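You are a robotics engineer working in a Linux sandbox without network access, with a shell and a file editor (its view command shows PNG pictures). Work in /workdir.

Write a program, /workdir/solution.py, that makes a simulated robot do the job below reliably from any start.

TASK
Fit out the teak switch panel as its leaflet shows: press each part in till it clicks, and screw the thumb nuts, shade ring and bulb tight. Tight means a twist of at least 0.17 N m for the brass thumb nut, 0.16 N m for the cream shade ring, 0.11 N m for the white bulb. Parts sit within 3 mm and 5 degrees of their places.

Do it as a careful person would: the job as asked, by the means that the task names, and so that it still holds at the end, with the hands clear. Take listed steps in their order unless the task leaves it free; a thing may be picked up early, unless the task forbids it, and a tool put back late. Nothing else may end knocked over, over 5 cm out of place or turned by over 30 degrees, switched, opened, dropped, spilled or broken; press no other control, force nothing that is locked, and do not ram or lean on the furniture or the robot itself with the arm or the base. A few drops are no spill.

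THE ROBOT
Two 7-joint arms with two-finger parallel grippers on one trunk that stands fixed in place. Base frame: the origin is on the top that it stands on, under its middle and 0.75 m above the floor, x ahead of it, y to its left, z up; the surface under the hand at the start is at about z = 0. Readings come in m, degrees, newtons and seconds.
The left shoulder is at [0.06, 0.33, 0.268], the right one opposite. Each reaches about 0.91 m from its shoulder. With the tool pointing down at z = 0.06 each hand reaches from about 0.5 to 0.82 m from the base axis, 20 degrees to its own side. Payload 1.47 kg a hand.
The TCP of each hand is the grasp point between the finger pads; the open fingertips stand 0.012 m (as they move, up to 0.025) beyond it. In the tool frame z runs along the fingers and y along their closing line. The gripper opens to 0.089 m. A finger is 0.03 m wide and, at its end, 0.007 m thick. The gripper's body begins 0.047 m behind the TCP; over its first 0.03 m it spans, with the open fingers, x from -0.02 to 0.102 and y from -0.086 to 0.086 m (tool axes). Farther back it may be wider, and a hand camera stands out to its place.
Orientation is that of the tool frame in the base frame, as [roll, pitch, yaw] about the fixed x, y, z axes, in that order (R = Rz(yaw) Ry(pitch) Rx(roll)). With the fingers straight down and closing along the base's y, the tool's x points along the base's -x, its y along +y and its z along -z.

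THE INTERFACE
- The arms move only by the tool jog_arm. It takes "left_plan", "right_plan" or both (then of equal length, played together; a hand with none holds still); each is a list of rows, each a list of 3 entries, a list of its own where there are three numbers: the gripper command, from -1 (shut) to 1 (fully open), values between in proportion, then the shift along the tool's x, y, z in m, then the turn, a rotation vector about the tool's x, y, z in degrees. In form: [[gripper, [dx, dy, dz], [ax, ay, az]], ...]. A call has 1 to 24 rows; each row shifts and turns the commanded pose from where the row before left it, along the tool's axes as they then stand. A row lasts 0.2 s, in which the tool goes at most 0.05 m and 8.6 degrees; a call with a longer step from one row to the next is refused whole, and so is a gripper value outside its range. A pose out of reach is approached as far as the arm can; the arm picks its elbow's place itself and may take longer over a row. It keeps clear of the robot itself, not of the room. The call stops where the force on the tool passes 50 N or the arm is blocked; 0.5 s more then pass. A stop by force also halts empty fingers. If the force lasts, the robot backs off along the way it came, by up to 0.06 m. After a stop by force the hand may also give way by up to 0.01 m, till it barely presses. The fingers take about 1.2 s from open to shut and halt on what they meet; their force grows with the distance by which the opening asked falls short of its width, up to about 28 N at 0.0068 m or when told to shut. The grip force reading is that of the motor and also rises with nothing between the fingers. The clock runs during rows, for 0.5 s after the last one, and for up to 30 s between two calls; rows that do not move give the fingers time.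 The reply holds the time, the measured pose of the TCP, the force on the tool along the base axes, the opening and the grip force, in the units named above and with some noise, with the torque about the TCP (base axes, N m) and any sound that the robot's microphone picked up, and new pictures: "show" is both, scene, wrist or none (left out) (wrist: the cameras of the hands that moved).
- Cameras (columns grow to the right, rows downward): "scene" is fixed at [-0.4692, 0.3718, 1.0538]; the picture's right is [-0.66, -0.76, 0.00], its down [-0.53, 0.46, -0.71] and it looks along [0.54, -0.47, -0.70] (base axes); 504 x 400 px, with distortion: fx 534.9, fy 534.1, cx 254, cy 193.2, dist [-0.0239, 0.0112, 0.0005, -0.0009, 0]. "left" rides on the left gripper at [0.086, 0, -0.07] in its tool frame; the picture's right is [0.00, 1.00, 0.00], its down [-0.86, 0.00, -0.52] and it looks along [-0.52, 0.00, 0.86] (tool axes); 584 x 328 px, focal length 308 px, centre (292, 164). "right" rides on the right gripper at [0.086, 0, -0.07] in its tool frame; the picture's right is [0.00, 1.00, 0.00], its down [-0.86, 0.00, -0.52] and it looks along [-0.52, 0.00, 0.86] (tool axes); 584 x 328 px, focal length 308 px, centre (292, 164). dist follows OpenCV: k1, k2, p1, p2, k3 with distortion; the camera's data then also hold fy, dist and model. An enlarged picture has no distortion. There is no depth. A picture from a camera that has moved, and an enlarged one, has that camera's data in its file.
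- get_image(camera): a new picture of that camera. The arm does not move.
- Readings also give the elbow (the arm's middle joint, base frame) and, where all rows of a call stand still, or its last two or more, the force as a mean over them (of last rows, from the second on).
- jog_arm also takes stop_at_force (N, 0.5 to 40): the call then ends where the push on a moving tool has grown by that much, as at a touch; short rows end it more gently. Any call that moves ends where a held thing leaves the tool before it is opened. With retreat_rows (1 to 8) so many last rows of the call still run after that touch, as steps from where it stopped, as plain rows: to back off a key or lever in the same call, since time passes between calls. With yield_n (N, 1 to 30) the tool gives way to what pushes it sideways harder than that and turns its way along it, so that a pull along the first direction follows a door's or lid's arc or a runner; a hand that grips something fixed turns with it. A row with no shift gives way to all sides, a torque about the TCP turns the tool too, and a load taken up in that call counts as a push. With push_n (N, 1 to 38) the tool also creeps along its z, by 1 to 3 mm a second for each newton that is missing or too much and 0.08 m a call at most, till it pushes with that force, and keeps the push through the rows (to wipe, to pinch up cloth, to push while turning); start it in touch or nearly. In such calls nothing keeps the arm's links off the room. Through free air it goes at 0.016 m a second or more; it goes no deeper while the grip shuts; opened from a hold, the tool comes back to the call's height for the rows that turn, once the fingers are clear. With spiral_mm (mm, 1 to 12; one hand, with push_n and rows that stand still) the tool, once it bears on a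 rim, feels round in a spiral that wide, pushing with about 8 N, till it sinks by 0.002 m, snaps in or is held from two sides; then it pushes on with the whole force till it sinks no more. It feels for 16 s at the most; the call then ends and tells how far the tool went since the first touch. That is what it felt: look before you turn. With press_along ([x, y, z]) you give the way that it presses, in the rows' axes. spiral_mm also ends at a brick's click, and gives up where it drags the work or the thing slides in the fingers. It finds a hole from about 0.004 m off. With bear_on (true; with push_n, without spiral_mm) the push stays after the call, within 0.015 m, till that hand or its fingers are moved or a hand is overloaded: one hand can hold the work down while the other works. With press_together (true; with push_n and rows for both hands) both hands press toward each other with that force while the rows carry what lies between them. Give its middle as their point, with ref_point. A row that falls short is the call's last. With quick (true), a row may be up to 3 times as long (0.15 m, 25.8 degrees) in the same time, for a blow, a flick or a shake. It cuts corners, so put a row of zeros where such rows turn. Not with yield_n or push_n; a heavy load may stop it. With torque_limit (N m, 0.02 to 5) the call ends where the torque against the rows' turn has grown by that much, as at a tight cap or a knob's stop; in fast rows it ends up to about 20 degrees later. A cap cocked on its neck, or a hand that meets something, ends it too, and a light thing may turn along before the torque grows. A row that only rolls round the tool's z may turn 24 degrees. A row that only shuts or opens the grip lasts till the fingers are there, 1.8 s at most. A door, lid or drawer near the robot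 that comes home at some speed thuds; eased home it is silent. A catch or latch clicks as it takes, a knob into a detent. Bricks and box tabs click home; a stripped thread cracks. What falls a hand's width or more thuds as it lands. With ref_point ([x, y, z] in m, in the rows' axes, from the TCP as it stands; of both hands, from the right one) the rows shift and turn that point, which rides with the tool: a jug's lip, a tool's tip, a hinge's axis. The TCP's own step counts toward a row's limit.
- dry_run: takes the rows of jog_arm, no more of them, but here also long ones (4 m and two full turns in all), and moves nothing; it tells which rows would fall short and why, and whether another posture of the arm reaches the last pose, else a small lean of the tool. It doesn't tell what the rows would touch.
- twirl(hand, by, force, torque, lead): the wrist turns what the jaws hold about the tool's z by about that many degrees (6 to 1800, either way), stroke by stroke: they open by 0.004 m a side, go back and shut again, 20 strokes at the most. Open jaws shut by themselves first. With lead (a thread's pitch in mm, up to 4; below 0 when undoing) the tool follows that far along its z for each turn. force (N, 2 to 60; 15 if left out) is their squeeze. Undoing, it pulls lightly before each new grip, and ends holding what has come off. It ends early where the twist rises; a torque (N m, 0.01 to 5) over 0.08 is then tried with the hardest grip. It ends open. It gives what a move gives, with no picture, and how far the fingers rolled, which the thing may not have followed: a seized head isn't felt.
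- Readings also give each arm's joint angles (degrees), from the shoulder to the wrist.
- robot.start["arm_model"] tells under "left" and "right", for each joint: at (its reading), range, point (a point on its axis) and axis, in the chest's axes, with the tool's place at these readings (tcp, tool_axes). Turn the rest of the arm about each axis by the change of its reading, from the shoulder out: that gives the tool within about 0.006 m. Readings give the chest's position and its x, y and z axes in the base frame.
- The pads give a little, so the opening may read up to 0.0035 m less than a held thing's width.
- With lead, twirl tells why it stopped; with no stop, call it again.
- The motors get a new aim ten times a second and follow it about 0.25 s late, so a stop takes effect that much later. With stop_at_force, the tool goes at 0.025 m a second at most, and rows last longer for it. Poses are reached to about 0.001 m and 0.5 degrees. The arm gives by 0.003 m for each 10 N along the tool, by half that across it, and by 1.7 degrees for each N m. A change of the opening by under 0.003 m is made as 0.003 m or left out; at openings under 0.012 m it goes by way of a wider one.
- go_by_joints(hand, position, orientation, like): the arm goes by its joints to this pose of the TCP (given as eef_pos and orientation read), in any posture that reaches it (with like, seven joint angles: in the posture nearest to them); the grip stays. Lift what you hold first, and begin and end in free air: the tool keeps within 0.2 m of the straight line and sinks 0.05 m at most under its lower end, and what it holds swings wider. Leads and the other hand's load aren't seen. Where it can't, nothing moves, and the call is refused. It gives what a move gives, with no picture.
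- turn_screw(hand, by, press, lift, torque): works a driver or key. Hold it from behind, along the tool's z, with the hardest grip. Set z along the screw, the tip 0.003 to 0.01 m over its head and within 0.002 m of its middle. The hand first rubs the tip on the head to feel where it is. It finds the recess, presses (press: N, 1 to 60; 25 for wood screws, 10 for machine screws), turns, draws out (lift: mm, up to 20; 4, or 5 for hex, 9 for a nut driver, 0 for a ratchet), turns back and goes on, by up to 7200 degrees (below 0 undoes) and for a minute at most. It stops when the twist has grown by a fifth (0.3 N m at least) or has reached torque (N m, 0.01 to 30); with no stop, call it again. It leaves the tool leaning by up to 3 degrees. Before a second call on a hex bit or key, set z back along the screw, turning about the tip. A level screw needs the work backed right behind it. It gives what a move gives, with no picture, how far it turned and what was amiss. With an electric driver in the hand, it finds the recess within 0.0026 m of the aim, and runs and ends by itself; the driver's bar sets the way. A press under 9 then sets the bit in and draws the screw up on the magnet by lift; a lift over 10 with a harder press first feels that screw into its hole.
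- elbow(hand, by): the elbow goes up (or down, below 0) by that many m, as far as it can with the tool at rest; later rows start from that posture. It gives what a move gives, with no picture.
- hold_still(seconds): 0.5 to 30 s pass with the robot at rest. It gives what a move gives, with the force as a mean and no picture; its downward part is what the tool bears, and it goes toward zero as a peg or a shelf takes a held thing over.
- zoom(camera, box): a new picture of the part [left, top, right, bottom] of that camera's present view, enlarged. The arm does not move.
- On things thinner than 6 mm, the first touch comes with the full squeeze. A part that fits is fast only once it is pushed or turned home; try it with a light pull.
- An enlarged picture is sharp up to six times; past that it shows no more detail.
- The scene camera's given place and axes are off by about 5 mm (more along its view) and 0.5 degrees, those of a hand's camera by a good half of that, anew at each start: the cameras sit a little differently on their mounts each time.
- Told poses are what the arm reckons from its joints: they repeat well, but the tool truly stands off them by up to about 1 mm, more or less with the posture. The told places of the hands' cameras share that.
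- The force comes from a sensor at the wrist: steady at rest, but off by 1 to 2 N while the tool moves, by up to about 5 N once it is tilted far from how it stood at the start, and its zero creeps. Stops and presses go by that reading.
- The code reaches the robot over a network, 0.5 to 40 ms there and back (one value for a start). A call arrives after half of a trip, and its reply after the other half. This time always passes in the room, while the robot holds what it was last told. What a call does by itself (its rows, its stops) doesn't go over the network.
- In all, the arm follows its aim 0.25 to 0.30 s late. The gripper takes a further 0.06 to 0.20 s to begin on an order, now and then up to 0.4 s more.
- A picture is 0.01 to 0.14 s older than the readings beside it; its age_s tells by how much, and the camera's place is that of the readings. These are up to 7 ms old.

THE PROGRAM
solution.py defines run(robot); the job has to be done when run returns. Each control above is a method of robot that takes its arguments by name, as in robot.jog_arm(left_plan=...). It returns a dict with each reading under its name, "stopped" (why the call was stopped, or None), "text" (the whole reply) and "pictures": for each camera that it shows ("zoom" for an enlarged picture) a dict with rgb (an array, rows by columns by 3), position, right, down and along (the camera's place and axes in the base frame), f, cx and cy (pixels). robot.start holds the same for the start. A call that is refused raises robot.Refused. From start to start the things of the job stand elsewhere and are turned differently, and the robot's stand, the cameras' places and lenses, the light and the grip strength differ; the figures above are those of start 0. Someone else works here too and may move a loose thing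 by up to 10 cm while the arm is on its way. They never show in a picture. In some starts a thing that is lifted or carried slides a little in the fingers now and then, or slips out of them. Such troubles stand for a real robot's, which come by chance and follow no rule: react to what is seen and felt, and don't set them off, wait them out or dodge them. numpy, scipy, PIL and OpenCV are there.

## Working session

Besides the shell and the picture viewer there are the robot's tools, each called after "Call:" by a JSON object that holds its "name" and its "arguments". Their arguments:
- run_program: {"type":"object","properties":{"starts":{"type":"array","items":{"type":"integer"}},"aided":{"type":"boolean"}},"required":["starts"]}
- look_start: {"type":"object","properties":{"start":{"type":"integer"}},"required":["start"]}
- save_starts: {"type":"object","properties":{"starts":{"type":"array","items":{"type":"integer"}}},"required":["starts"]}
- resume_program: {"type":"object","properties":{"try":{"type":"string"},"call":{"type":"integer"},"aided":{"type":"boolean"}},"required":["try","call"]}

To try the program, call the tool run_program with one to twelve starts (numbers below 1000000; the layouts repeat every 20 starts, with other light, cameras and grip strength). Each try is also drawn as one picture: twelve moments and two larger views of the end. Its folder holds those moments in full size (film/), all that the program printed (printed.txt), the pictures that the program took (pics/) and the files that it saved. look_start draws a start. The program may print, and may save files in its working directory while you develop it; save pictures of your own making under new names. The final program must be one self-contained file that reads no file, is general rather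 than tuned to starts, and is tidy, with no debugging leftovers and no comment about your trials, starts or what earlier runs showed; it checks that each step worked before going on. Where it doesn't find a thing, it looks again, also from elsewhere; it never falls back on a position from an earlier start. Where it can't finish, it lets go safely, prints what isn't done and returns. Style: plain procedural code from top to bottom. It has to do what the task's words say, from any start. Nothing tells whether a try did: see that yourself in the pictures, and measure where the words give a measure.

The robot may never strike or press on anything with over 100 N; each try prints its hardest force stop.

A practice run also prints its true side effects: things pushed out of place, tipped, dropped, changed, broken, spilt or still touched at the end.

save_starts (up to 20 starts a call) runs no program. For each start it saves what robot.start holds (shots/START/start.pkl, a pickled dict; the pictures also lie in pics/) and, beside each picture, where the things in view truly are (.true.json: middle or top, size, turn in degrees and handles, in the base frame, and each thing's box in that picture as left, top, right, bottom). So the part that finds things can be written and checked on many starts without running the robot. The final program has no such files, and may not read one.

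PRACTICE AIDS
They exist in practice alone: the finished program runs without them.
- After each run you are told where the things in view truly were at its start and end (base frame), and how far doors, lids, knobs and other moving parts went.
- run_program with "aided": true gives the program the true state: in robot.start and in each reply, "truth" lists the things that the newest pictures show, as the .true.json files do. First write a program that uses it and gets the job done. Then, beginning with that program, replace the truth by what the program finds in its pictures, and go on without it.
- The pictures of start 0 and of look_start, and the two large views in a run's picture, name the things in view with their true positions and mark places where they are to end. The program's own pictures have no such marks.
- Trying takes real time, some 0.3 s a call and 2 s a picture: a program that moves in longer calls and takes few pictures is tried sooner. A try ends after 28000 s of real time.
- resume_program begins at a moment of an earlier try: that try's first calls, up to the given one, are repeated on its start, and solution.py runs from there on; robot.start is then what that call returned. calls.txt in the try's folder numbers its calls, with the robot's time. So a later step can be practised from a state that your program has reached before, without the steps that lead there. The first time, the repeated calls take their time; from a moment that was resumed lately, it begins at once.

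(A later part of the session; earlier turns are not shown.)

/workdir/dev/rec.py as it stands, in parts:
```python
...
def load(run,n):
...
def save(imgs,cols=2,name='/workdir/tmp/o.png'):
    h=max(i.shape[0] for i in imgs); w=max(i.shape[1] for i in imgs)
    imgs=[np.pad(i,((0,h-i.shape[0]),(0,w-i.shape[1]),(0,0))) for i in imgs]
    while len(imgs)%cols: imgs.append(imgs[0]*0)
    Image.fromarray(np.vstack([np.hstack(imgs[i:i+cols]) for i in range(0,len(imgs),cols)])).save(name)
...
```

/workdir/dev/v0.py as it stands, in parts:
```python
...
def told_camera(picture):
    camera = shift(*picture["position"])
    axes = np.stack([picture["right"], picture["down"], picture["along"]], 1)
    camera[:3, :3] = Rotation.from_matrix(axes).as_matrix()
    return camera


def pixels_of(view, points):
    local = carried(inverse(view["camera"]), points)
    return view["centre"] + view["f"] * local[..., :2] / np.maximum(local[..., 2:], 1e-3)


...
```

```bash
cd /workdir; grep KEYS runs/022_start1/log.txt | cut -c1-600; awk '/===== \(.bell/,0' runs/022_start2/log.txt | grep -v SPOT | cut -c1-270 | sed -n 1,42p
```

```text
KEYS ['stopped', 'text', '1.00 times; it has an f, cx and cy of its own', 'truth', 'pictures']
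===== ('bell module', (57, -45, 15)) 356 75
  t362 jog r 319.3 -254.4 359.7 | -179.5 -0.2 16.6 F -0.1 -0.4 0.3 T 0.06 -0.02 -0.01 g 0.0888 0.0 q 28 -41 -8 130 -5 91 6   
  t363 go_ r 318.9 -252.9 359.8 | 179.8 0.1 16.7 F -0.3 -0.1 0.1 T 0.02 -0.06 0.00 g 0.0888 0.0 q 16 -40 0 129 0 90 -0   
NO VIEW there is no way for the arm
   dry right hand would fall short: row 3 (row 3: the arm would meet the other arm; short by 0.082 m and 13.0 degrees; another posture of the arm reaches the last pose)
   dry right hand would fall short: row 3 (row 3: the arm would meet the other arm; short by 0.078 m and 12.0 degrees; another posture of the arm reaches the last pose)
   dry right hand would fall short: row 3, 4 (row 3: the arm would meet the other arm; short by 0.082 m and 13.0 degrees; another posture of the arm reaches the last pose)
   dry right hand would fall short: row 3, 4 (row 3: the arm would meet the other arm; short by 0.078 m and 12.0 degrees; another posture of the arm reaches the last pose)
   dry right hand would fall short: row 3, 4 (row 3: the arm would meet the other arm; short by 0.085 m and 14.0 degrees; another posture of the arm reaches the last pose)
   dry right hand would fall short: row 3, 4 (row 3: the arm would meet the other arm; short by 0.082 m and 13.0 degrees; another posture of the arm reaches the last pose)
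   dry right hand would fall short: row 3, 4 (row 3: the arm would meet the other arm; short by 0.067 m and 11.0 degrees; another posture of the arm reaches the last pose)
  t366 jog r 318.8 -252.9 359.9 | 179.8 0.1 16.7 F -0.3 -0.1 0.1 T 0.03 -0.05 0.00 g 0.0888 0.0 q 16 -40 0 129 -0 90 -0   
  t367 go_ r 318.8 -252.9 359.9 | 179.8 0.1 16.7 F -0.4 -0.1 0.2 T 0.02 -0.06 0.00 g 0.0888 0.1 q 16 -40 0 129 -0 90 -0   
   dry right hand would fall short: row 3 (row 3: the arm would meet the other arm; short by 0.082 m and 13.0 degrees; another posture of the arm reaches the last pose)
   dry right hand would fall short: row 3 (row 3: the arm would meet the other arm; short by 0.078 m and 12.0 degrees; another posture of the arm reaches the last pose)
   dry right hand would fall short: row 3, 4 (row 3: the arm would meet the other arm; short by 0.082 m and 13.0 degrees; another posture of the arm reaches the last pose)
   dry right hand would fall short: row 3, 4 (row 3: the arm would meet the other arm; short by 0.078 m and 12.0 degrees; another posture of the arm reaches the last pose)
   dry right hand would fall short: row 3, 4 (row 3: the arm would meet the other arm; short by 0.085 m and 14.0 degrees; another posture of the arm reaches the last pose)
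   dry right hand would fall short: row 3, 4 (row 3: the arm would meet the other arm; short by 0.082 m and 13.0 degrees; another posture of the arm reaches the last pose)
   dry right hand would fall short: row 3, 4 (row 3: the arm would meet the other arm; short by 0.067 m and 11.0 degrees; another posture of the arm reaches the last pose)
NO VIEW there is no way for the arm
  t372 jog r 28.1 143.4 140.2 | -179.9 -15.9 20.0 F -0.4 -0.1 0.2 T 0.03 -0.04 0.00 g 0.0888 0.0 q 35 15 68 125 -38 53 106   
  t373 jog r 28.4 143.8 139.9 | -179.9 -15.9 19.9 F -0.6 -0.1 0.3 T 0.01 -0.07 0.00 g 0.0888 0.1 q 35 15 68 125 -38 53 106   
SHOT 45
LOOK bell module [0.033 0.149 0.022] [('bell module', 0.56, 1.0, [-2.0, 0.0, -0.0], [('knob', 0.37)])]
PLAN bell module right seat True c4.2 w46 o62 s22/22 a0 [0.031 0.149 0.022] [ 0.231 -0.308  0.015]
   dry right hand would fall short: row 1, 2 (row 1: the arm would meet the other arm; short by 0.071 m and 0.0 degrees; another posture of the arm reaches the last pose)
   dry right hand would fall short: row 1 (row 1: the arm would meet the other arm; short by 0.071 m and 0.0 degrees; no clear posture reaches the last pose from here)
   dry right hand would fall short: row 1, 2 (row 1: the arm would meet the other arm; short by 0.071 m and 0.0 degrees; another posture of the arm reaches the last pose)
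   dry right hand would fall short: row 1 (row 1: the arm would meet the other arm; short by 0.071 m and 0.0 degrees; no clear posture reaches the last pose from here)
SETBACK bell module there is no way for the arm
   dry right hand would fall short: row 1, 2 (row 1: the arm would meet the other arm; short by 0.071 m and 0.0 degrees; another posture of the arm reaches the last pose)
   dry right hand would fall short: row 1 (row 1: the arm would meet the other arm; short by 0.071 m and 0.0 degrees; no clear posture reaches the last pose from here)
  t377 jog r -5.7 145.1 133.7 | 179.8 -31.2 0.3 F -0.1 -0.5 -0.2 T 0.07 0.00 0.04 g 0.0888 0.0 q 63 26 54 112 -50 77 140   
  t378 jog r -5.6 144.9 133.5 | 179.8 -31.2 0.3 F -0.1 -0.4 -0.1 T 0.06 0.01 0.04 g 0.0888 0.1 q 63 26 54 112 -50 77 140   
SHOT 46
LOOK bell module [0.031 0.149 0.022] [('bell module', 0.71, 1.0, [-0.0, 0.0, 0.0], [('charger', 0.45)])]
PLAN bell module right seat True c4.5 w46 o62 s12/12 a0 [0.031 0.15  0.022] [ 0.231 -0.308  0.015]
   dry right hand would fall short: row 1, 2 (row 1: the arm would meet the other arm; short by 0.048 m and 0.0 degrees; another posture of the arm reaches the last pose)
   dry right hand would fall short: row 1 (row 1: the arm would meet the other arm; short by 0.048 m and 0.0 degrees; no clear posture reaches the last pose from here)
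   dry right hand would fall short: row 1, 2 (row 1: the arm would meet the other arm; short by 0.048 m and 0.0 degrees; another posture of the arm reaches the last pose)
   dry right hand would fall short: row 1 (row 1: the arm would meet the other arm; short by 0.048 m and 0.0 degrees; no clear posture reaches the last pose from here)
```

```bash
cd /workdir; awk '/===== \(.red/,/===== \(.white/' runs/022_start3/log.txt | grep -v SPOT | cut -c1-250 | sed -n 1,22p; echo ...; awk '/===== \(.red/,/===== \(.white/' runs/022_start3/log.txt | grep -B7 "on its way" | cut -c1-330 | head -20
```

```text
===== ('red module', (-117, -45, 15)) 100 27
  t128 jog l 180.5 -72.2 137.4 | 159.3 0.9 -106.7 F 0.7 0.4 1.0 T -0.07 0.04 0.03 g 0.0889 0.0 q 53 8 13 122 15 65 -48   
  t132 jog l 202.5 -174.7 134.0 | 179.8 -30.7 160.1 F 1.0 0.8 1.2 T -0.13 0.04 0.09 g 0.0889 0.0 q 49 35 21 88 11 80 -135   
  t132 jog l 202.5 -174.6 134.1 | 179.7 -30.7 160.2 F 1.1 0.8 1.3 T -0.13 0.05 0.09 g 0.0889 0.0 q 49 34 21 88 11 80 -135   
SHOT 14
LOOK red module [ 0.167 -0.162  0.022] [('red module', 0.76, 1.0, [1.0, 0.0, -0.0], [])]
PLAN red module left seat True c4.3 w46 o62 s22/22 a0 [ 0.167 -0.162  0.022] [ 0.236 -0.331  0.015]
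  t139 jog l 193.1 -175.3 117.4 | -179.8 -22.3 152.5 F 0.6 0.5 1.1 T -0.10 0.02 0.03 g 0.0619 0.1 q 52 31 21 95 5 72 -138   
  t139 jog l 193.4 -175.2 117.6 | -179.8 -22.3 152.6 F 0.6 0.4 1.2 T -0.09 0.02 0.03 g 0.0619 0.1 q 52 31 21 95 5 72 -138   
SHOT 15
HOVER red module sure 0.72 share 0.72 [ 0.344 -0.11   0.   ] 0.7
   dry left hand would fall short: row 2, 4, 5 (row 2: the arm would meet the other arm; short by 0.007 m and 0.0 degrees; another posture of the arm reaches the last pose)
SETBACK red module the arm can't do this grasp
  t140 jog l 193.2 -175.6 157.6 | -179.7 -22.2 152.6 F 0.7 0.8 0.8 T -0.13 0.05 0.06 g 0.0619 0.0 q 53 28 20 92 6 77 -138   
  t142 jog l 204.8 -174.2 134.2 | -179.8 -30.8 160.1 F 0.9 0.7 1.2 T -0.11 0.02 0.08 g 0.0889 0.0 q 50 34 20 88 12 80 -136   
  t142 jog l 204.7 -174.2 134.4 | -179.7 -30.8 160.0 F 1.0 0.6 1.3 T -0.11 0.04 0.07 g 0.0889 0.0 q 50 34 20 88 12 80 -136   
SHOT 16
LOOK red module [ 0.168 -0.163  0.022] [('red module', 0.77, 1.0, [-0.0, 0.0, 0.0], [])]
PLAN red module left seat True c4.4 w46 o62 s22/22 a0 [ 0.168 -0.162  0.022] [ 0.236 -0.331  0.015]
  t152 jog l 192.6 -175.1 117.1 | -179.6 22.0 -27.3 F 0.9 0.4 0.9 T -0.08 0.09 0.04 g 0.0619 0.2 q 70 30 -1 94 15 74 35   
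  t153 jog l 192.7 -175.5 116.8 | -179.6 22.1 -27.3 F 0.8 0.5 0.7 T -0.09 0.07 0.04 g 0.0619 0.0 q 70 30 -1 94 15 74 35   
SHOT 17
...
SPOT [ 0.095 -0.201  0.015] ('white module', 0.75)
LOOK red module [ 0.168 -0.163  0.022] [('red module', 0.73, 1.0, [-0.0, -0.0, 0.0], [])]
PLAN red module right seat True c5.3 w46 o62 s22/22 a0 [ 0.167 -0.163  0.022] [ 0.236 -0.331  0.015]
  t239 jog l 394.7 517.5 267.4 | 171.8 -5.1 21.7 F -0.7 -0.4 -0.3 T 0.07 -0.09 0.02 g 0.0889 0.1 q 21 -32 -46 132 -15 67 5   
  t242 jog l 158.2 675.1 283.0 | 179.9 -0.2 90.0 F -0.3 0.1 -0.1 T -0.01 -0.03 0.00 g 0.0889 0.1 q -16 -37 -46 129 -26 79 40   
  t242 jog l 158.3 675.0 282.9 | -180.0 -0.3 89.9 F -0.3 0.2 0.0 T -0.03 -0.03 0.00 g 0.0889 0.0 q -16 -37 -46 129 -26 79 40   
SETTLE 0.003222612855690243 0.31622772989256615
SETBACK red module the arm was stopped on its way
--
SPOT [ 0.093 -0.198  0.015] ('white module', 0.69)
LOOK red module [ 0.167 -0.163  0.022] [('red module', 0.75, 1.0, [0.0, 0.0, 0.0], [])]
PLAN red module right seat True c5.3 w46 o62 s32/32 a0 [ 0.168 -0.162  0.022] [ 0.236 -0.331  0.015]
  t266 jog l 465.6 437.6 262.8 | 167.8 -1.1 -25.9 F -0.7 0.0 0.2 T -0.01 -0.10 0.02 g 0.0889 0.2 q -31 -5 11 115 10 78 -49   
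  t270 jog l 158.7 675.0 284.0 | 179.8 -0.4 90.2 F 0.0 0.1 -0.1 T -0.01 0.00 0.00 g 0.0889 0.1 q -66 -24 -6 131 -3 72 19   
  t271 jog l 158.7 675.0 284.0 | 179.8 -0.4 90.1 F 0.0 0.1 -0.2 T -0.01 0.00 0.01 g 0.0889 0.0 q -66 -24 -6 131 -3 72 19   
SETTLE 0.004170332737607884 0.4581049666042596
SETBACK red module the arm was stopped on its way
```

```bash
cd /workdir; echo S4; grep -n -B3 -A3 "STOP" runs/022_start4/log.txt | grep -v "stop_at_force\|SPOT" | cut -c1-420 | head -24; echo; grep "dry\|NO VIEW" runs/022_start4/log.txt | sed 's/[0-9.]* m and [0-9.]* deg//' | sort | uniq -c | sort -rn | head -6 | cut -c1-220; echo S8;  grep -B6 -A6 "STOP.*force" runs/022_start8/log.txt | grep -v "stop_at_force\|SPOT" | cut -c1-380 | tail -14
```

```text
S4
248:  t189 jog l 606.3 258.0 156.6 | 179.8 -31.6 -103.3 F -2.8 -1.0 -1.6 T 0.06 -0.24 0.12 g 0.0888 0.2 q 19 29 -28 95 44 77 -128  STOP ['stopped in row 5 (left hand): the force on the tool passed its limit at 51 N (the readings are from after the stop); the commanded pose is now the measured one']
249-NO VIEW the arm was stopped on its way
250:  t190 jog l 611.5 265.6 149.1 | -173.2 -29.6 -112.9 F 0.5 -2.5 -3.2 T 0.09 0.00 0.03 g 0.088 0.0 q 18 29 -27 97 44 73 -138  STOP ['stopped in row 3 (left hand): the force on the tool passed its limit at 73 N (the readings are from after the stop); the commanded pose is now the measured one']
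251-NO VIEW the arm was stopped on its way
252-  t193 jog l 578.8 253.5 135.3 | 177.7 -28.3 -38.5 F 0.0 -0.5 -0.7 T 0.02 -0.08 0.07 g 0.0888 0.2 q 35 9 -30 131 51 27 -76   
253-  t194 jog l 579.0 253.6 135.3 | 177.8 -28.3 -38.6 F 0.0 -0.6 -0.8 T 0.02 -0.09 0.07 g 0.0888 0.0 q 35 9 -30 131 51 27 -76   
254-SETTLE 0.006382452952143337 3.322788431961071
255-NO VIEW the arm was stopped on its way
256:  t196 jog l 612.4 257.1 163.2 | 179.0 -30.4 -89.6 F -2.1 -1.5 -1.0 T 0.07 -0.27 0.09 g 0.0888 0.0 q 21 25 -29 101 46 69 -118  STOP ['stopped in row 8 (left hand): the force on the tool passed its limit at 50 N (the readings are from after the stop); the commanded pose is now the measured one']
257-NO VIEW the arm was stopped on its way
258-  t197 jog l 606.3 264.2 180.3 | -179.9 -31.1 -79.9 F -0.4 -1.4 -1.8 T 0.03 -0.13 0.06 g 0.0888 0.2 q 23 18 -30 108 47 62 -110   
259-  t198 jog l 606.4 264.3 180.3 | -179.9 -31.1 -79.9 F -0.3 -1.3 -1.7 T 0.02 -0.12 0.05 g 0.0888 0.0 q 23 18 -30 108 47 62 -110   
--
282-HELD white module [ 0.12  0.03 -0.12] [-0. -0. -0.] 0.76 1
283-BOARD [-0.35 -0.03 -0.12] 0.8
284-LINE [-0.348  0.057  0.292] 0.34
286-  t226 jog l 227.1 67.9 66.4 | -179.9 22.6 -92.5 F -0.4 2.4 13.3 T -0.18 0.09 0.02 g 0.046 23.6 q 72 2 -8 143 -13 56 -19 {'push_n': 12}  
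287-LOW [ 0.348 -1.357  4.708]
288-  t228 jog l 227.2 68.1 62.0 | -179.9 22.6 -92.5 F -1.6 5.5 21.8 T -0.15 0.17 0.00 g 0.046 23.2 q 72 3 -8 143 -13 55 -19 {'push_n': 22}  ['heard: snap']
--
323-HELD white module [ 0.28  0.08 -0.22] [-0.   0.3  0. ] 0.71 1
324-BOARD [0.12 0.03 0.03] 0.8
325-LINE [ 0.415 -0.296 -0.224] 0.44
327-  t264 jog l 226.3 39.3 62.8 | -179.9 0.0 -92.8 F -3.0 5.2 12.6 T 0.19 0.16 0.03 g 0.046 23.8 q 55 -7 5 156 1 30 -33 {'push_n': 12}  

      4 NO VIEW the arm was stopped on its way
S8
BOARD [-0.19 -0.21 -0.02] 0.79
LINE [ 0.175 -0.141  0.244] 0.26
  t237 jog l 241.4 -36.0 67.6 | 180.0 12.4 -91.4 F -3.1 3.4 11.6 T 0.10 0.07 0.04 g 0.0459 25.8 q 29 14 38 130 -18 52 -12 {'push_n': 12}  
LOW [ 0.425 -0.959  5.556]
  t239 jog l 241.3 -36.2 64.3 | -179.8 12.7 -91.3 F -2.9 5.6 21.5 T 0.38 0.12 0.05 g 0.0459 26.6 q 29 15 38 130 -19 52 -11 {'push_n': 22}  
  t241 jog l 241.3 -37.0 60.8 | -179.8 12.8 -91.3 F 0.2 0.2 1.3 T 0.02 0.02 0.02 g 0.0459 27.0 q 29 16 37 130 -19 51 -11 {'push_n': 32} STOP ['heard: snap', 'stopped in row 6 (left hand): the force on the tool passed its limit at 50 N (the readings are from after the stop); the commanded pose is now the measured one']
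PRESSED [ 0.325 -1.959 -1.244] 1
  t242 jog l 241.3 -37.0 60.8 | -179.8 12.8 -91.3 F 0.2 -0.1 0.4 T -0.01 0.02 0.02 g 0.0545 0.1 q 29 16 37 130 -19 51 -11   
  t244 jog l 241.4 -36.7 120.3 | -179.8 12.8 -91.3 F 0.2 -0.1 0.3 T 0.01 0.02 0.02 g 0.0545 0.0 q 27 7 40 127 -12 59 -17   
  t244 jog l 241.4 -36.8 120.2 | -179.8 12.8 -91.3 F 0.3 -0.3 0.3 T 0.03 0.02 0.02 g 0.0545 0.1 q 27 7 40 127 -12 59 -17   
SHOT 29
BOARD [0.29 0.25 0.07] 0.73
```

```bash
cd /workdir; cat runs/022_*/log.txt | grep "dry" | sed -E 's/.*\(row [0-9]+: //; s/short by [0-9.]* m and [0-9.]* degrees//' | sort | uniq -c | sort -rn | head -20 | cut -c1-220; for s in 1 4 9; do grep -B9 "didn't get the" runs/022_start$s/log.txt | grep -v SPOT| cut -c1-200; done
```

```text
   1038 the arm would meet the other arm; ; another posture of the arm reaches the last pose)
    314 the arm would meet the other arm; ; no clear posture reaches the last pose from here; it does with the tool turned by [15.0, 
     11 the arm is stretched; ; another posture of the arm reaches the last pose)
     10 the arm would meet the robot's body; ; another posture of the arm reaches the last pose)
      8 the arm would meet the other arm; ; no clear posture reaches the last pose from here)
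      7 the arm would meet the other arm; ; no clear posture reaches the last pose from here; it does with the tool turned by [13.
      6 the arm would meet the other arm; ; no clear posture reaches the last pose from here; it does with the tool turned by [9.0,
      5 the arm would meet the other arm; ; no clear posture reaches the last pose from here; it does with the tool turned by [13.0, 
      4 the arm would meet the other arm; ; no clear posture reaches the last pose from here; it does with the tool turned by [9.0, 11
      3 the arm would meet the other arm; ; no clear posture reaches the last pose from here; it does with the tool turned by [-11.0, 
      2 the arm would meet the other arm; ; no clear posture reaches the last pose from here; it does with the tool turned by [9.0, 1
      2 the arm would meet the other arm; ; no clear posture reaches the last pose from here; it does with the tool turned by [9.0
      1 the arm would meet the robot's body; ; no clear posture reaches the last pose from here; it does with the tool turned by [14.0
      1 the arm would meet the other arm; ; no clear posture reaches the last pose from here; it does with the tool turned by [9.0, 12
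      1 the arm would meet the other arm; ; no clear posture reaches the last pose from here; it does with the tool turned by [30.0, 
      1 the arm would meet the other arm; ; no clear posture reaches the last pose from here; it does with the tool turned by [13.0, 7
      1 the arm would meet the other arm; ; no clear posture reaches the last pose from here; it does with the tool turned by [13.0
      1 the arm would meet the other arm; ; no clear posture reaches the last pose from here; it does with the tool turned by [-2.0, 1
      1 the arm would meet the other arm; ; no clear posture reaches the last pose from here; it does with the tool turned by [-12.0, 
  t168 jog l 189.9 199.1 119.7 | -179.9 12.2 18.8 F -0.1 0.0 0.7 T 0.03 -0.06 -0.01 g 0.0568 0.0 q 34 -50 -0 174 11 64 48   
  t169 jog l 189.9 199.0 119.9 | -179.9 12.1 18.7 F -0.3 0.0 0.4 T 0.02 -0.06 -0.01 g 0.0568 0.0 q 34 -50 -0 174 11 64 48   
SHOT 16
HOVER red module sure 0.76 share 0.76 [-0.605 -0.449  0.   ] 0.2
  t170 jog l 181.7 196.4 77.9 | -180.0 12.1 18.7 F -0.4 0.1 0.3 T 0.00 -0.07 0.00 g 0.0568 0.0 q 36 -44 1 179 13 53 47   
  t172 jog l 175.2 193.9 46.1 | 179.9 12.0 18.7 F -0.2 0.1 0.6 T 0.01 -0.04 0.01 g 0.0568 0.1 q 34 -36 10 181 24 44 41 {'stop_at_force': 5}  
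  t173 jog l 175.2 194.0 46.0 | 179.9 12.0 18.7 F 0.0 0.1 0.5 T 0.00 -0.01 0.00 g 0.0 21.4 q 34 -36 10 181 24 44 41   
  t175 jog l 175.2 193.7 47.0 | 179.8 11.9 18.7 F -0.1 0.1 0.6 T 0.00 -0.04 0.00 g 0.0568 0.0 q 34 -37 10 181 24 44 41   
  t176 jog l 175.2 194.2 106.6 | 179.8 11.9 18.7 F -0.1 0.0 0.5 T 0.01 -0.03 -0.01 g 0.0568 0.1 q 30 -52 9 176 19 64 45   
SETBACK red module the fingers didn't get the red module
  t171 jog l 533.0 232.6 116.5 | 180.0 -22.0 -88.7 F 0.2 -1.3 -1.6 T 0.09 -0.04 0.00 g 0.0728 0.0 q 31 12 -28 125 38 49 -112   
  t172 jog l 532.7 233.0 116.6 | 180.0 -22.0 -88.7 F -0.4 -1.6 -1.4 T 0.13 -0.09 0.03 g 0.0728 0.0 q 31 12 -28 125 38 49 -112   
SHOT 16
HOVER white module sure 0.85 share 0.85 [-0.055 -1.046  0.   ] 0.0
  t173 jog l 531.7 216.4 77.6 | 179.9 -22.0 -88.6 F -0.3 -1.2 -1.2 T 0.10 -0.08 0.03 g 0.0728 0.1 q 30 17 -25 126 43 45 -115   
  t175 jog l 532.7 204.0 47.7 | -180.0 -22.0 -88.7 F -0.4 -1.3 -1.1 T 0.12 -0.10 0.04 g 0.0728 0.1 q 30 21 -22 125 48 42 -118 {'stop_at_force': 5}  
  t176 jog l 532.3 204.0 47.9 | -180.0 -22.0 -88.7 F -0.4 -1.3 -1.4 T 0.11 -0.09 0.03 g 0.0 19.0 q 30 21 -22 125 48 41 -118   
  t178 jog l 532.4 204.0 47.8 | -180.0 -22.0 -88.7 F -0.2 -1.3 -1.2 T 0.11 -0.07 0.02 g 0.072 0.0 q 30 21 -22 125 48 41 -118   
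  t179 jog l 532.8 204.1 108.5 | -179.9 -22.0 -88.7 F -0.2 -1.0 -1.3 T 0.07 -0.07 0.02 g 0.072 0.0 q 31 13 -24 125 39 47 -109   
SETBACK white module the fingers didn't get the white module
  t337 jog r 262.9 -294.2 119.9 | -180.0 12.0 19.1 F -0.5 0.6 0.3 T -0.10 -0.09 0.02 g 0.0619 0.0 q 15 -36 -3 166 -4 62 -5   
  t337 jog r 262.9 -294.2 120.1 | -180.0 12.0 19.2 F -0.4 0.5 0.2 T -0.09 -0.07 0.02 g 0.0619 0.0 q 15 -36 -3 166 -4 62 -5   
SHOT 35
HOVER brown module sure 0.49 share 0.64 [ 0.138 -0.36   0.   ] 1.0
  t338 jog r 254.7 -298.0 77.8 | -179.9 12.1 17.9 F -0.5 0.8 -0.5 T -0.14 -0.06 0.02 g 0.0619 0.1 q 14 -31 -4 171 -4 52 -4   
  t340 jog r 248.6 -300.6 47.1 | 180.0 12.0 17.9 F -0.3 0.5 0.2 T -0.08 -0.06 0.02 g 0.0619 0.1 q 13 -25 -4 174 -5 44 -4 {'stop_at_force': 5}  
  t342 jog r 248.6 -300.5 47.1 | 180.0 12.0 17.9 F -0.4 0.6 0.3 T -0.11 -0.08 0.02 g 0.0 21.0 q 13 -25 -4 174 -5 44 -4   
  t343 jog r 248.6 -300.5 47.0 | 180.0 12.0 17.9 F -0.3 0.6 0.6 T -0.09 -0.08 0.02 g 0.0616 0.0 q 13 -25 -4 174 -5 44 -4   
  t344 jog r 248.9 -300.3 106.1 | 180.0 11.9 17.9 F -0.4 0.5 0.2 T -0.09 -0.06 0.01 g 0.0616 0.0 q 15 -39 -4 170 -5 61 -4   
SETBACK brown module the fingers didn't get the brown module
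```

```bash
cd /workdir; grep "THING stand\|THING clutter" runs/022_start4/log.txt; sed -n 196,204p runs/022_start4/log.txt | cut -c1-200; sed -n 244,247p runs/022_start4/log.txt | cut -c1-200; cd dev; OMP_NUM_THREADS=1 python3 rec.py r 022_start4 0 1 2 15
```

```text
THING stand [ 0.614 -0.038  0.13 ] 1.0 0 [0.25  0.438 0.26 ]
THING clutter [0.208 0.683 0.08 ] 1.0 0 [0.057 0.057 0.16 ]
THING clutter [0.208 0.491 0.015] 1.0 0 [0.015 0.009 0.03 ]
THING clutter [0.208 0.542 0.015] 1.0 0 [0.015 0.009 0.03 ]
THING clutter [0.208 0.604 0.015] 1.0 0 [0.015 0.018 0.03 ]
THING clutter [0.289 0.674 0.015] 1.0 0 [0.027 0.045 0.03 ]
THING clutter [0.4   0.631 0.08 ] 1.0 0 [0.111 0.114 0.16 ]
THING clutter [ 0.504 -0.521  0.015] 1.0 0 [0.084 0.006 0.03 ]
THING clutter [0.651 0.697 0.015] 1.0 0 [0.018 0.024 0.03 ]
THING red module [0.081 0.244 0.022] 1.0 0.66 
THING thumb nut [0.291 0.539 0.009] 1.0 0.34 
THING regulator [0.585 0.638 0.021] 1.0 0.49 
THING clutter [0.208 0.683 0.08 ] 1.0 0 [0.057 0.057 0.16 ]
THING clutter [0.208 0.491 0.015] 1.0 0 [0.015 0.009 0.03 ]
THING clutter [0.208 0.542 0.015] 1.0 0 [0.015 0.009 0.03 ]
THING clutter [0.208 0.604 0.015] 1.0 0 [0.015 0.018 0.03 ]
THING clutter [0.289 0.674 0.015] 1.0 0 [0.027 0.045 0.03 ]
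THING clutter [0.4   0.631 0.08 ] 1.0 0 [0.111 0.114 0.16 ]
SHOT 18
SPOT [0.602 0.226 0.015] ('white module', 0.86)
SPOT [0.421 0.233 0.015] ('thumb nut', 0.79)
SPOT [0.401 0.161 0.015] ('thumb nut', 0.92)
```

View /workdir/tmp/o.png

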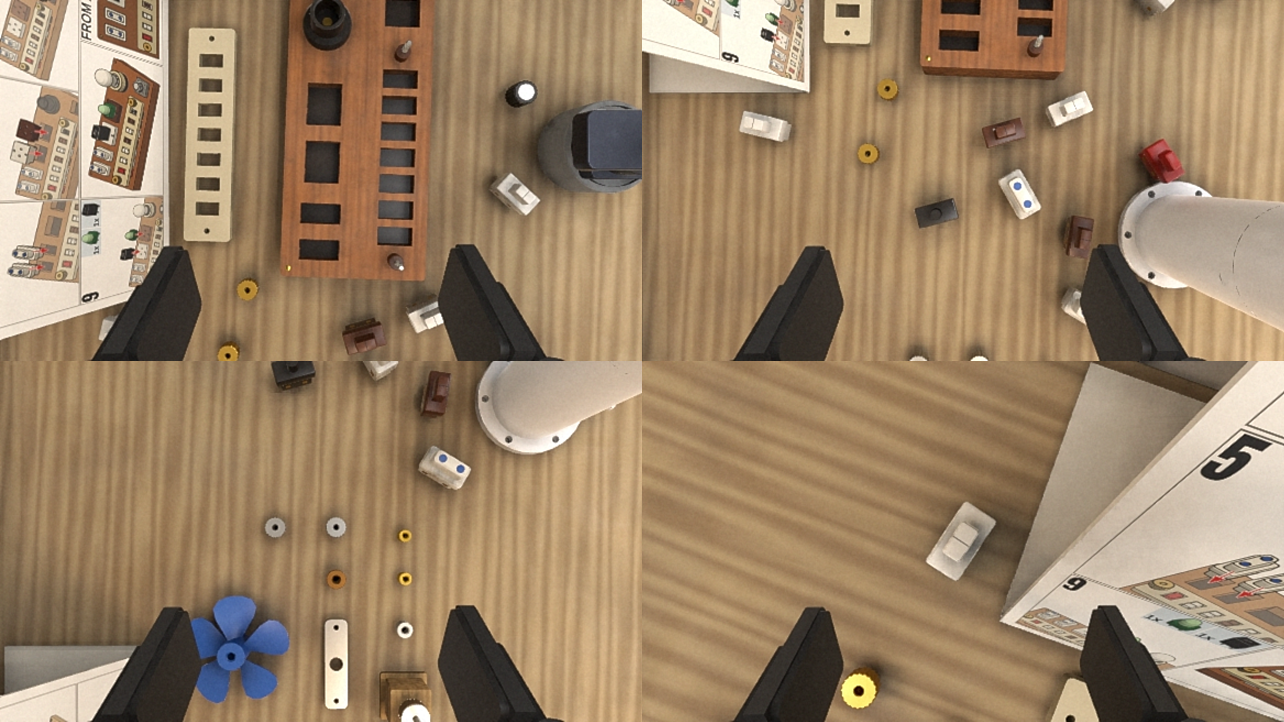

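View /workdir/runs/022_start4/film.png

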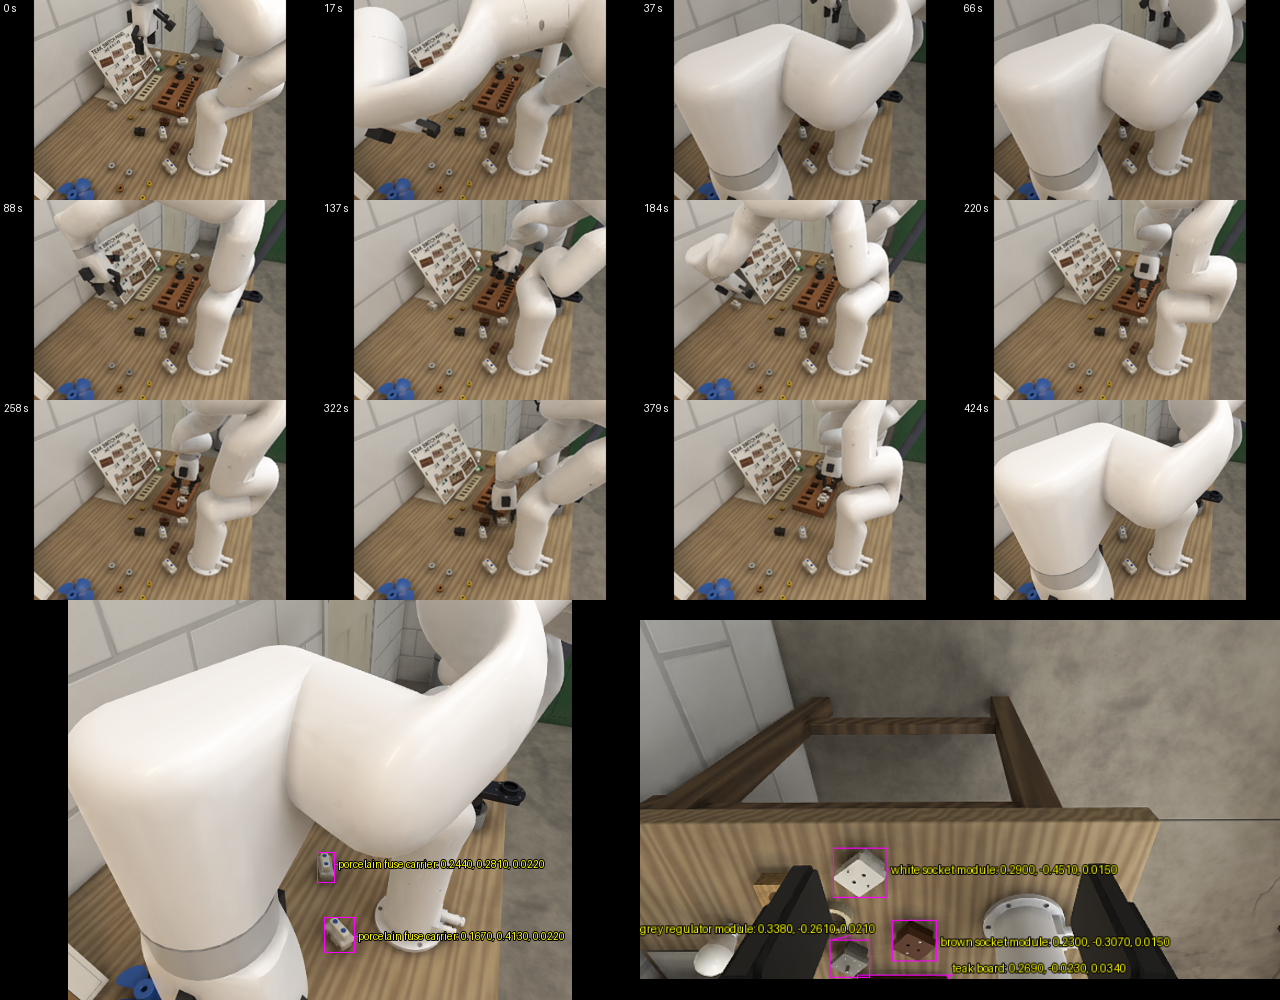

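```bash
cd /workdir/dev; cat > a.py <<'E'
from rec import *
out=[]
for s in range(20):
    st=pickle.load(open(f'../shots/{s}/start.pkl','rb'))
    X,Y=np.meshgrid(np.arange(0.85,0.45,-0.002),np.arange(0.9,-0.9,-0.003),indexing='ij')
    P=np.dstack([X,Y,0*X]); img=np.zeros(X.shape+(3,),np.uint8)
    for h in('scene','left','right'):
        p=st['pictures'][h]; v={'camera':told_camera(p),'f':p['f'],'centre':np.array([p['cx'],p['cy']])-.5}
        px=pixels_of(v,P).astype(np.float32); H,W=p['rgb'].shape[:2]
        ok=(px[...,0]>0)&(px[...,0]<W-1)&(px[...,1]>0)&(px[...,1]<(H-1 if h=='scene' else 190))
        img[ok]=cv2.remap(p['rgb'],px,None,cv2.INTER_LINEAR)[ok]
    for x in (0.6,0.7,0.8): img[int(round((0.85-x)/0.002)),::4]=(255,0,0)
    cv2.putText(img,str(s),(3,20),0,0.7,(0,255,0),2)
    out.append(img[:150])
save(out,2)
E
OMP_NUM_THREADS=1 python3 a.py
```

```text
(no output)
```

View /workdir/tmp/o.png

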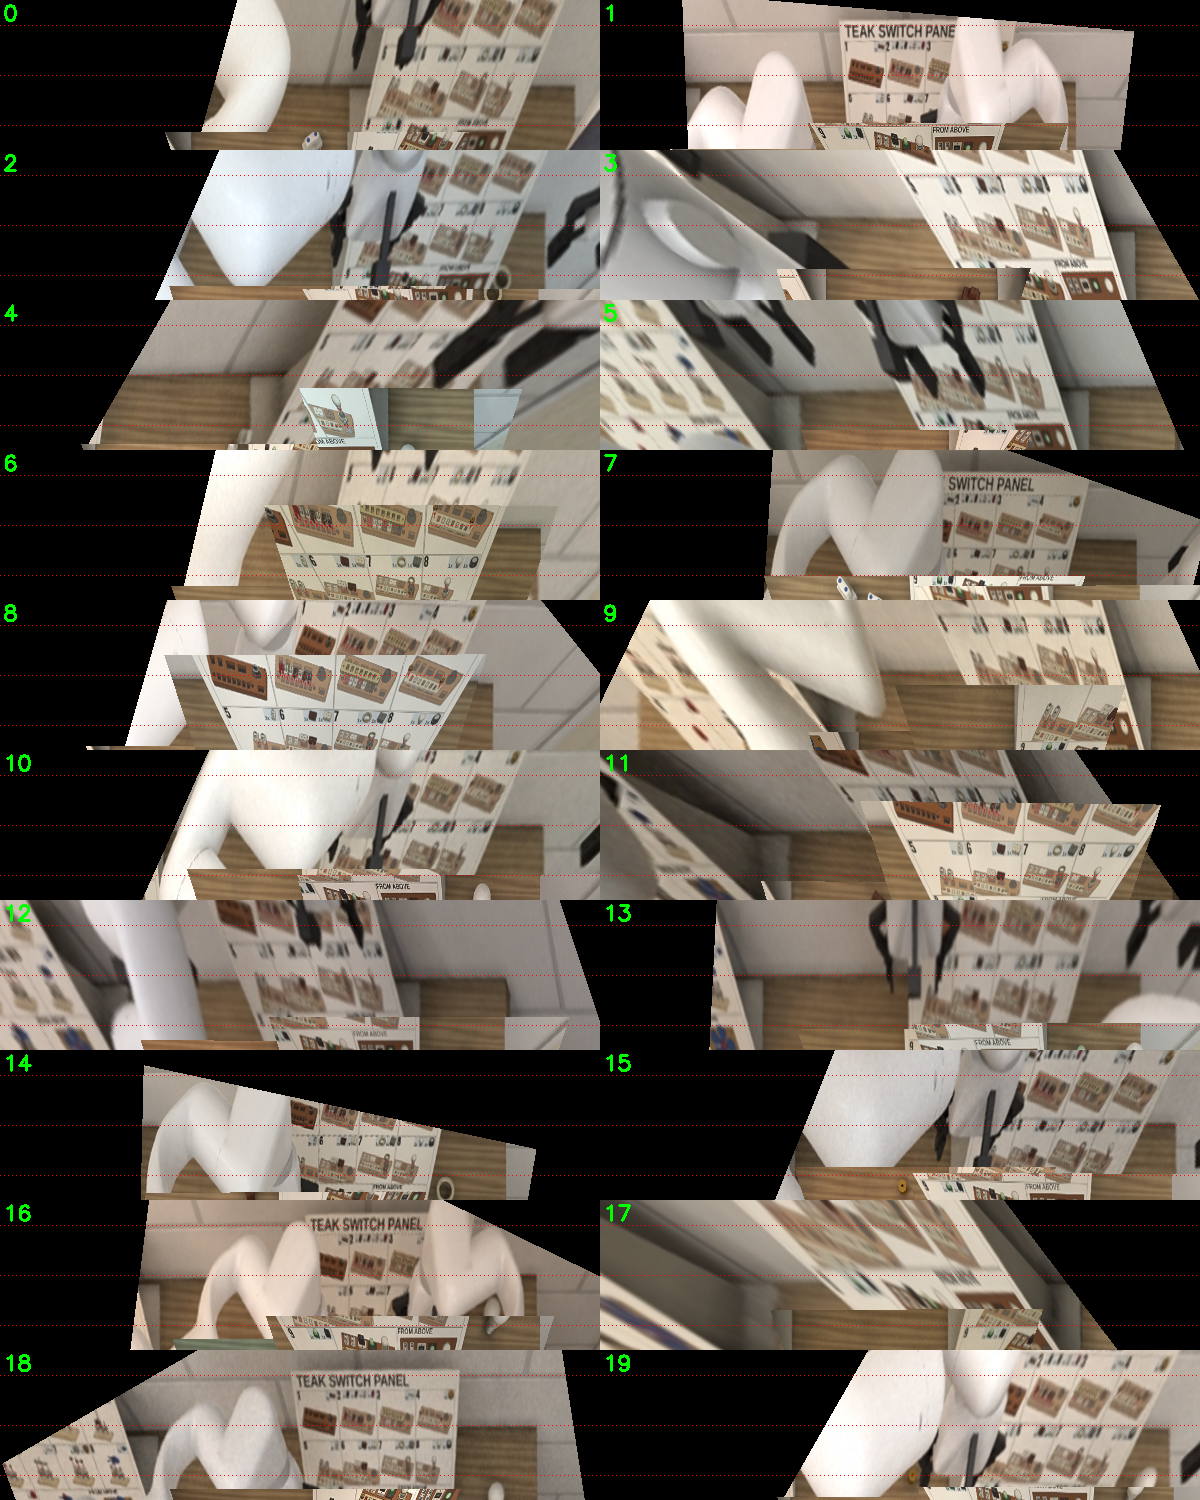

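```bash
cd /workdir; for s in 021_start0 022_start{1,2,3,4,5,6,7,8,9,10}; do echo $s $(grep "THING stand\|THING board" runs/$s/log.txt | cut -c7-32); done; echo; awk '/===== \(.thumb nut., \(83/,0' runs/022_start6/log.txt | grep -v "SPOT" | cut -c1-200 | sed -n 5,20p; echo; grep -B28 "didn't click" runs/022_start7/log.txt | grep -v "SPOT\|SHOT" | cut -c1-220
```

```text
021_start0 board [ 0.274 -0.351 0.03 stand [ 0.617 -0.341 0.13 stand [0.614 0.518 0.13 ]
022_start1 board [ 0.262 -0.018 0.03 stand [ 0.617 -0.041 0.13
022_start2 board [ 0.276 -0.25 0.03 stand [ 0.605 -0.289 0.13 stand [0.617 0.568 0.13 ]
022_start3 board [ 0.278 -0.449 0.03 stand [ 0.605 -0.499 0.13 stand [0.614 0.458 0.13 ]
022_start4 board [ 0.268 -0.022 0.03 stand [ 0.614 -0.038 0.13
022_start5 board [ 0.275 -0.35 0.03 stand [ 0.617 -0.343 0.13 stand [0.62 0.518 0.13 ]
022_start6 board [ 0.257 -0.239 0.03 stand [ 0.605 -0.248 0.13 stand [0.617 0.568 0.13 ]
022_start7 board [ 0.281 -0.246 0.03 stand [ 0.614 -0.244 0.13 stand [0.614 0.565 0.13 ]
022_start8 board [ 0.285 -0.098 0.03 stand [ 0.599 -0.092 0.13
022_start9 board [ 0.291 -0.545 0.03 stand [ 0.62 -0.553 0.13 stand [0.614 0.34 0.13 ]
022_start10 board [ 0.291 -0.258 0.03 stand [ 0.608 -0.23 0.13 stand [0.611 0.566 0.13 ]

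  t767 jog r 389.7 76.1 125.3 | -179.9 -31.1 -60.0 F 1.0 -0.9 0.9 T 0.19 0.16 -0.03 g 0.0888 0.0 q 49 30 16 96 -34 77 138   
SHOT 74
LOOK thumb nut [0.406 0.047 0.009] [('thumb nut', 0.7, 1.0, [-1.0, 0.0, 0.0], [])]
PLAN thumb nut right seat True c4.3 w24 o40 s0/0 a0 [0.405 0.047 0.009] [ 0.216 -0.326  0.056]
  t772 jog r 405.1 46.5 109.5 | -179.9 0.0 59.8 F -0.6 0.6 -0.1 T -0.08 -0.08 0.01 g 0.0404 0.1 q 21 18 28 117 -12 48 -4   
  t773 jog r 405.1 46.5 109.5 | -179.9 0.0 59.7 F -0.6 0.6 -0.3 T -0.08 -0.08 0.01 g 0.0404 0.0 q 21 18 28 117 -12 48 -4   
SHOT 75
HOVER thumb nut sure 0.71 share 0.71 [ 0.418 -0.585  0.   ] 0.2
  t774 jog r 405.6 46.7 66.6 | -179.9 0.0 59.7 F -0.3 0.6 0.8 T -0.08 -0.04 0.00 g 0.0404 0.1 q 22 23 26 118 -15 42 -2   
  t776 jog r 405.7 46.9 33.8 | -179.9 0.0 59.7 F -0.3 0.6 0.3 T -0.07 -0.04 0.01 g 0.0404 0.1 q 24 27 24 118 -18 38 0 {'stop_at_force': 5}  
  t777 jog r 405.6 46.9 33.7 | -179.9 0.0 59.7 F -0.5 0.5 0.2 T -0.07 -0.07 0.01 g 0.0236 28.1 q 24 27 24 118 -18 38 0   
  t778 jog r 405.4 47.2 83.9 | -179.9 0.0 59.7 F -0.2 0.6 -0.6 T -0.08 -0.03 0.01 g 0.0236 28.1 q 22 21 27 118 -14 44 -3   
  t781 jog r 215.5 -324.6 131.0 | -179.9 0.1 2.3 F -0.3 0.5 -0.6 T -0.05 -0.04 0.00 g 0.0236 28.0 q -3 -76 6 181 6 75 -5   
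  t782 jog r 215.7 -324.6 131.3 | -179.9 0.1 2.4 F -0.4 0.7 -0.8 T -0.09 -0.06 0.00 g 0.0236 27.7 q -3 -76 6 180 6 75 -5   
SHOT 76
HELD thumb nut [-1.03  0.07  0.55] [ 0.  -1.8  0. ] 0.76 1

LOW [0.286 0.077 3.411]
  t380 jog r 237.3 -215.4 79.6 | -179.8 12.0 89.7 F -8.1 -4.8 20.7 T -0.10 0.22 0.04 g 0.0228 27.8 q 57 -34 -20 171 -25 52 -31 {'push_n': 22}  
  t381 jog r 237.3 -214.2 76.2 | -179.6 11.8 89.7 F -11.3 -5.4 31.8 T -0.08 0.36 0.02 g 0.0232 28.2 q 57 -32 -20 171 -25 51 -31 {'push_n': 32}  
PRESSED [ 0.486  2.177 -1.189] 0
  t383 jog r 237.6 -214.6 77.2 | -179.6 11.7 89.7 F 0.0 0.4 1.5 T -0.01 -0.04 0.01 g 0.0312 0.1 q 57 -33 -20 171 -25 51 -31   
  t384 jog r 236.0 -216.7 125.8 | 179.9 12.2 89.6 F -0.1 0.3 0.0 T -0.04 -0.03 0.02 g 0.0312 0.2 q 57 -42 -17 168 -22 64 -33   
  t386 jog r 236.0 -216.7 125.8 | -180.0 12.3 89.6 F -0.2 0.3 -0.1 T -0.05 -0.03 0.02 g 0.0312 0.1 q 57 -42 -17 168 -22 64 -33   
SETTLE 0.010774970997640779 0.6350571728563849
  t386 jog r 236.0 -216.7 125.8 | -180.0 12.3 89.6 F -0.2 0.3 -0.1 T -0.04 -0.03 0.02 g 0.0312 0.1 q 57 -42 -17 168 -22 64 -33   
BOARD [ 0.01 -0.21 -0.08] 0.69
SEEN brown module [(3.7, 0.59), (4.3, 0.56), (4.4, 0.56), (10.6, 0.34)]
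  t388 jog r 236.0 -216.7 125.8 | -180.0 12.3 89.6 F -0.2 0.3 -0.1 T -0.05 -0.02 0.02 g 0.0 22.2 q 57 -42 -17 168 -22 64 -33   
  t390 jog r 240.9 -214.1 117.5 | -179.8 10.0 30.1 F -0.2 0.2 0.0 T -0.04 -0.04 0.03 g 0.0 22.1 q 45 -37 -14 166 -9 60 10   
  t393 jog r 241.2 -214.0 89.3 | -179.8 9.9 30.1 F 0.2 0.8 1.0 T -0.04 -0.06 0.02 g 0.0 21.7 q 45 -32 -15 168 -9 53 9 {'stop_at_force': 4} STOP 
  t395 jog r 243.9 -212.7 87.7 | -179.9 9.6 30.1 F -7.2 -3.5 27.6 T -0.10 -0.04 0.05 g 0.0 22.4 q 45 -31 -15 168 -9 52 9 {'push_n': 28}  
TOP 4.785610261569456 0
  t396 jog r 241.0 -214.3 127.5 | -179.9 9.8 29.6 F -0.3 0.3 0.0 T -0.05 -0.05 0.03 g 0.0 21.7 q 44 -38 -13 165 -8 62 10   
  t397 jog r 241.1 -214.3 127.6 | -179.9 9.8 29.7 F -0.2 0.3 0.0 T -0.04 -0.05 0.02 g 0.0 21.8 q 44 -38 -13 165 -8 62 10   
SETTLE 0.010602358228243371 0.4472134138635325
  t398 jog r 241.1 -214.3 127.6 | -179.9 9.8 29.7 F -0.2 0.3 0.0 T -0.05 -0.04 0.03 g 0.0 21.6 q 44 -38 -13 165 -8 62 10   
  t399 jog r 240.7 -214.1 117.6 | -179.9 9.8 30.2 F -0.2 0.2 -0.1 T -0.04 -0.04 0.02 g 0.0 22.1 q 45 -37 -13 166 -8 60 9   
  t402 jog r 240.5 -213.9 88.5 | -179.9 9.9 30.2 F 0.0 0.5 1.0 T -0.04 -0.06 0.01 g 0.0 22.0 q 44 -32 -14 169 -8 52 9 {'stop_at_force': 4} STOP 
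  t404 jog r 240.8 -213.3 87.8 | 179.9 9.9 30.0 F -14.8 -7.7 36.7 T -0.19 0.03 -0.03 g 0.0 22.1 q 44 -31 -14 168 -8 52 9 {'push_n': 38}  
TOP 4.885610261569459 0
  t405 jog r 240.8 -213.7 125.4 | 180.0 9.9 30.2 F -0.3 0.4 0.0 T -0.05 -0.05 0.03 g 0.0 22.2 q 44 -38 -12 165 -8 62 9   
  t406 jog r 240.9 -213.7 125.4 | -179.9 9.9 30.2 F -0.3 0.4 0.0 T -0.05 -0.05 0.03 g 0.0 22.0 q 44 -38 -12 165 -8 62 9   
SETTLE 0.012406852945046131 0.2573822693286257
SETBACK brown module the brown module didn't click
```

```bash
cd /workdir; for s in 7 9; do grep -B62 "didn't click" runs/022_start$s/log.txt | grep  "SHOT\|PLAN\|HELD\|LINE\|LOW\|PRESSED\|SEEN\|SPIRAL\|BOARD" | cut -c1-120 | tail -17; done
```

```text
SHOT 39
HELD brown module [-0.03 -0.    1.09] [-0.   1.7  0. ] 0.63 1
BOARD [0.16 0.24 0.02] 0.73
LINE [0.059 2.129 1.012] 1.72
SHOT 40
HELD brown module [-0.63  0.    0.16] [ 0.  -2.1  0. ] 0.66 1
BOARD [ 0.11 -0.19  0.12] 0.76
LINE [ 0.092 -1.686  0.236] 2.19
SHOT 41
HELD brown module [ 0.25 -0.03  0.1 ] [-0.  1.  0.] 0.66 1
BOARD [-0.15  0.17 -0.07] 0.73
LINE [0.114 0.623 0.189] 1.21
LOW [0.286 0.077 3.411]
PRESSED [ 0.486  2.177 -1.189] 0
SHOT 42
BOARD [ 0.01 -0.21 -0.08] 0.69
SEEN brown module [(3.7, 0.59), (4.3, 0.56), (4.4, 0.56), (10.6, 0.34)]
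SHOT 38
HELD brown module [-0.55 -0.3   0.94] [-0.   0.6 -0. ] 0.66 1
BOARD [-0.35 -0.15 -0.24] 0.76
LINE [ -1.041  -0.949 -22.819] 0.61
SHOT 39
HELD brown module [-0.06 -0.03  0.49] [-0.   1.8 -0. ] 0.67 1
BOARD [0.06 0.01 0.05] 0.78
LINE [ 0.67  -2.001  0.559] 1.7
SHOT 40
HELD brown module [-0.04  0.02  0.12] [-0.   0.1 -0. ] 0.64 1
BOARD [-0.27  0.17  0.23] 0.77
LINE [-0.367  0.29   0.147] 0.16
LOW [ 0.967 -0.09   4.653]
PRESSED [ 1.067 -2.29  -0.547] 0
SHOT 41
BOARD [ 0.03 -0.52 -0.22] 0.68
SEEN brown module [(1.0, 0.44), (4.9, 0.62), (5.0, 0.63), (9.7, 0.29)]
```

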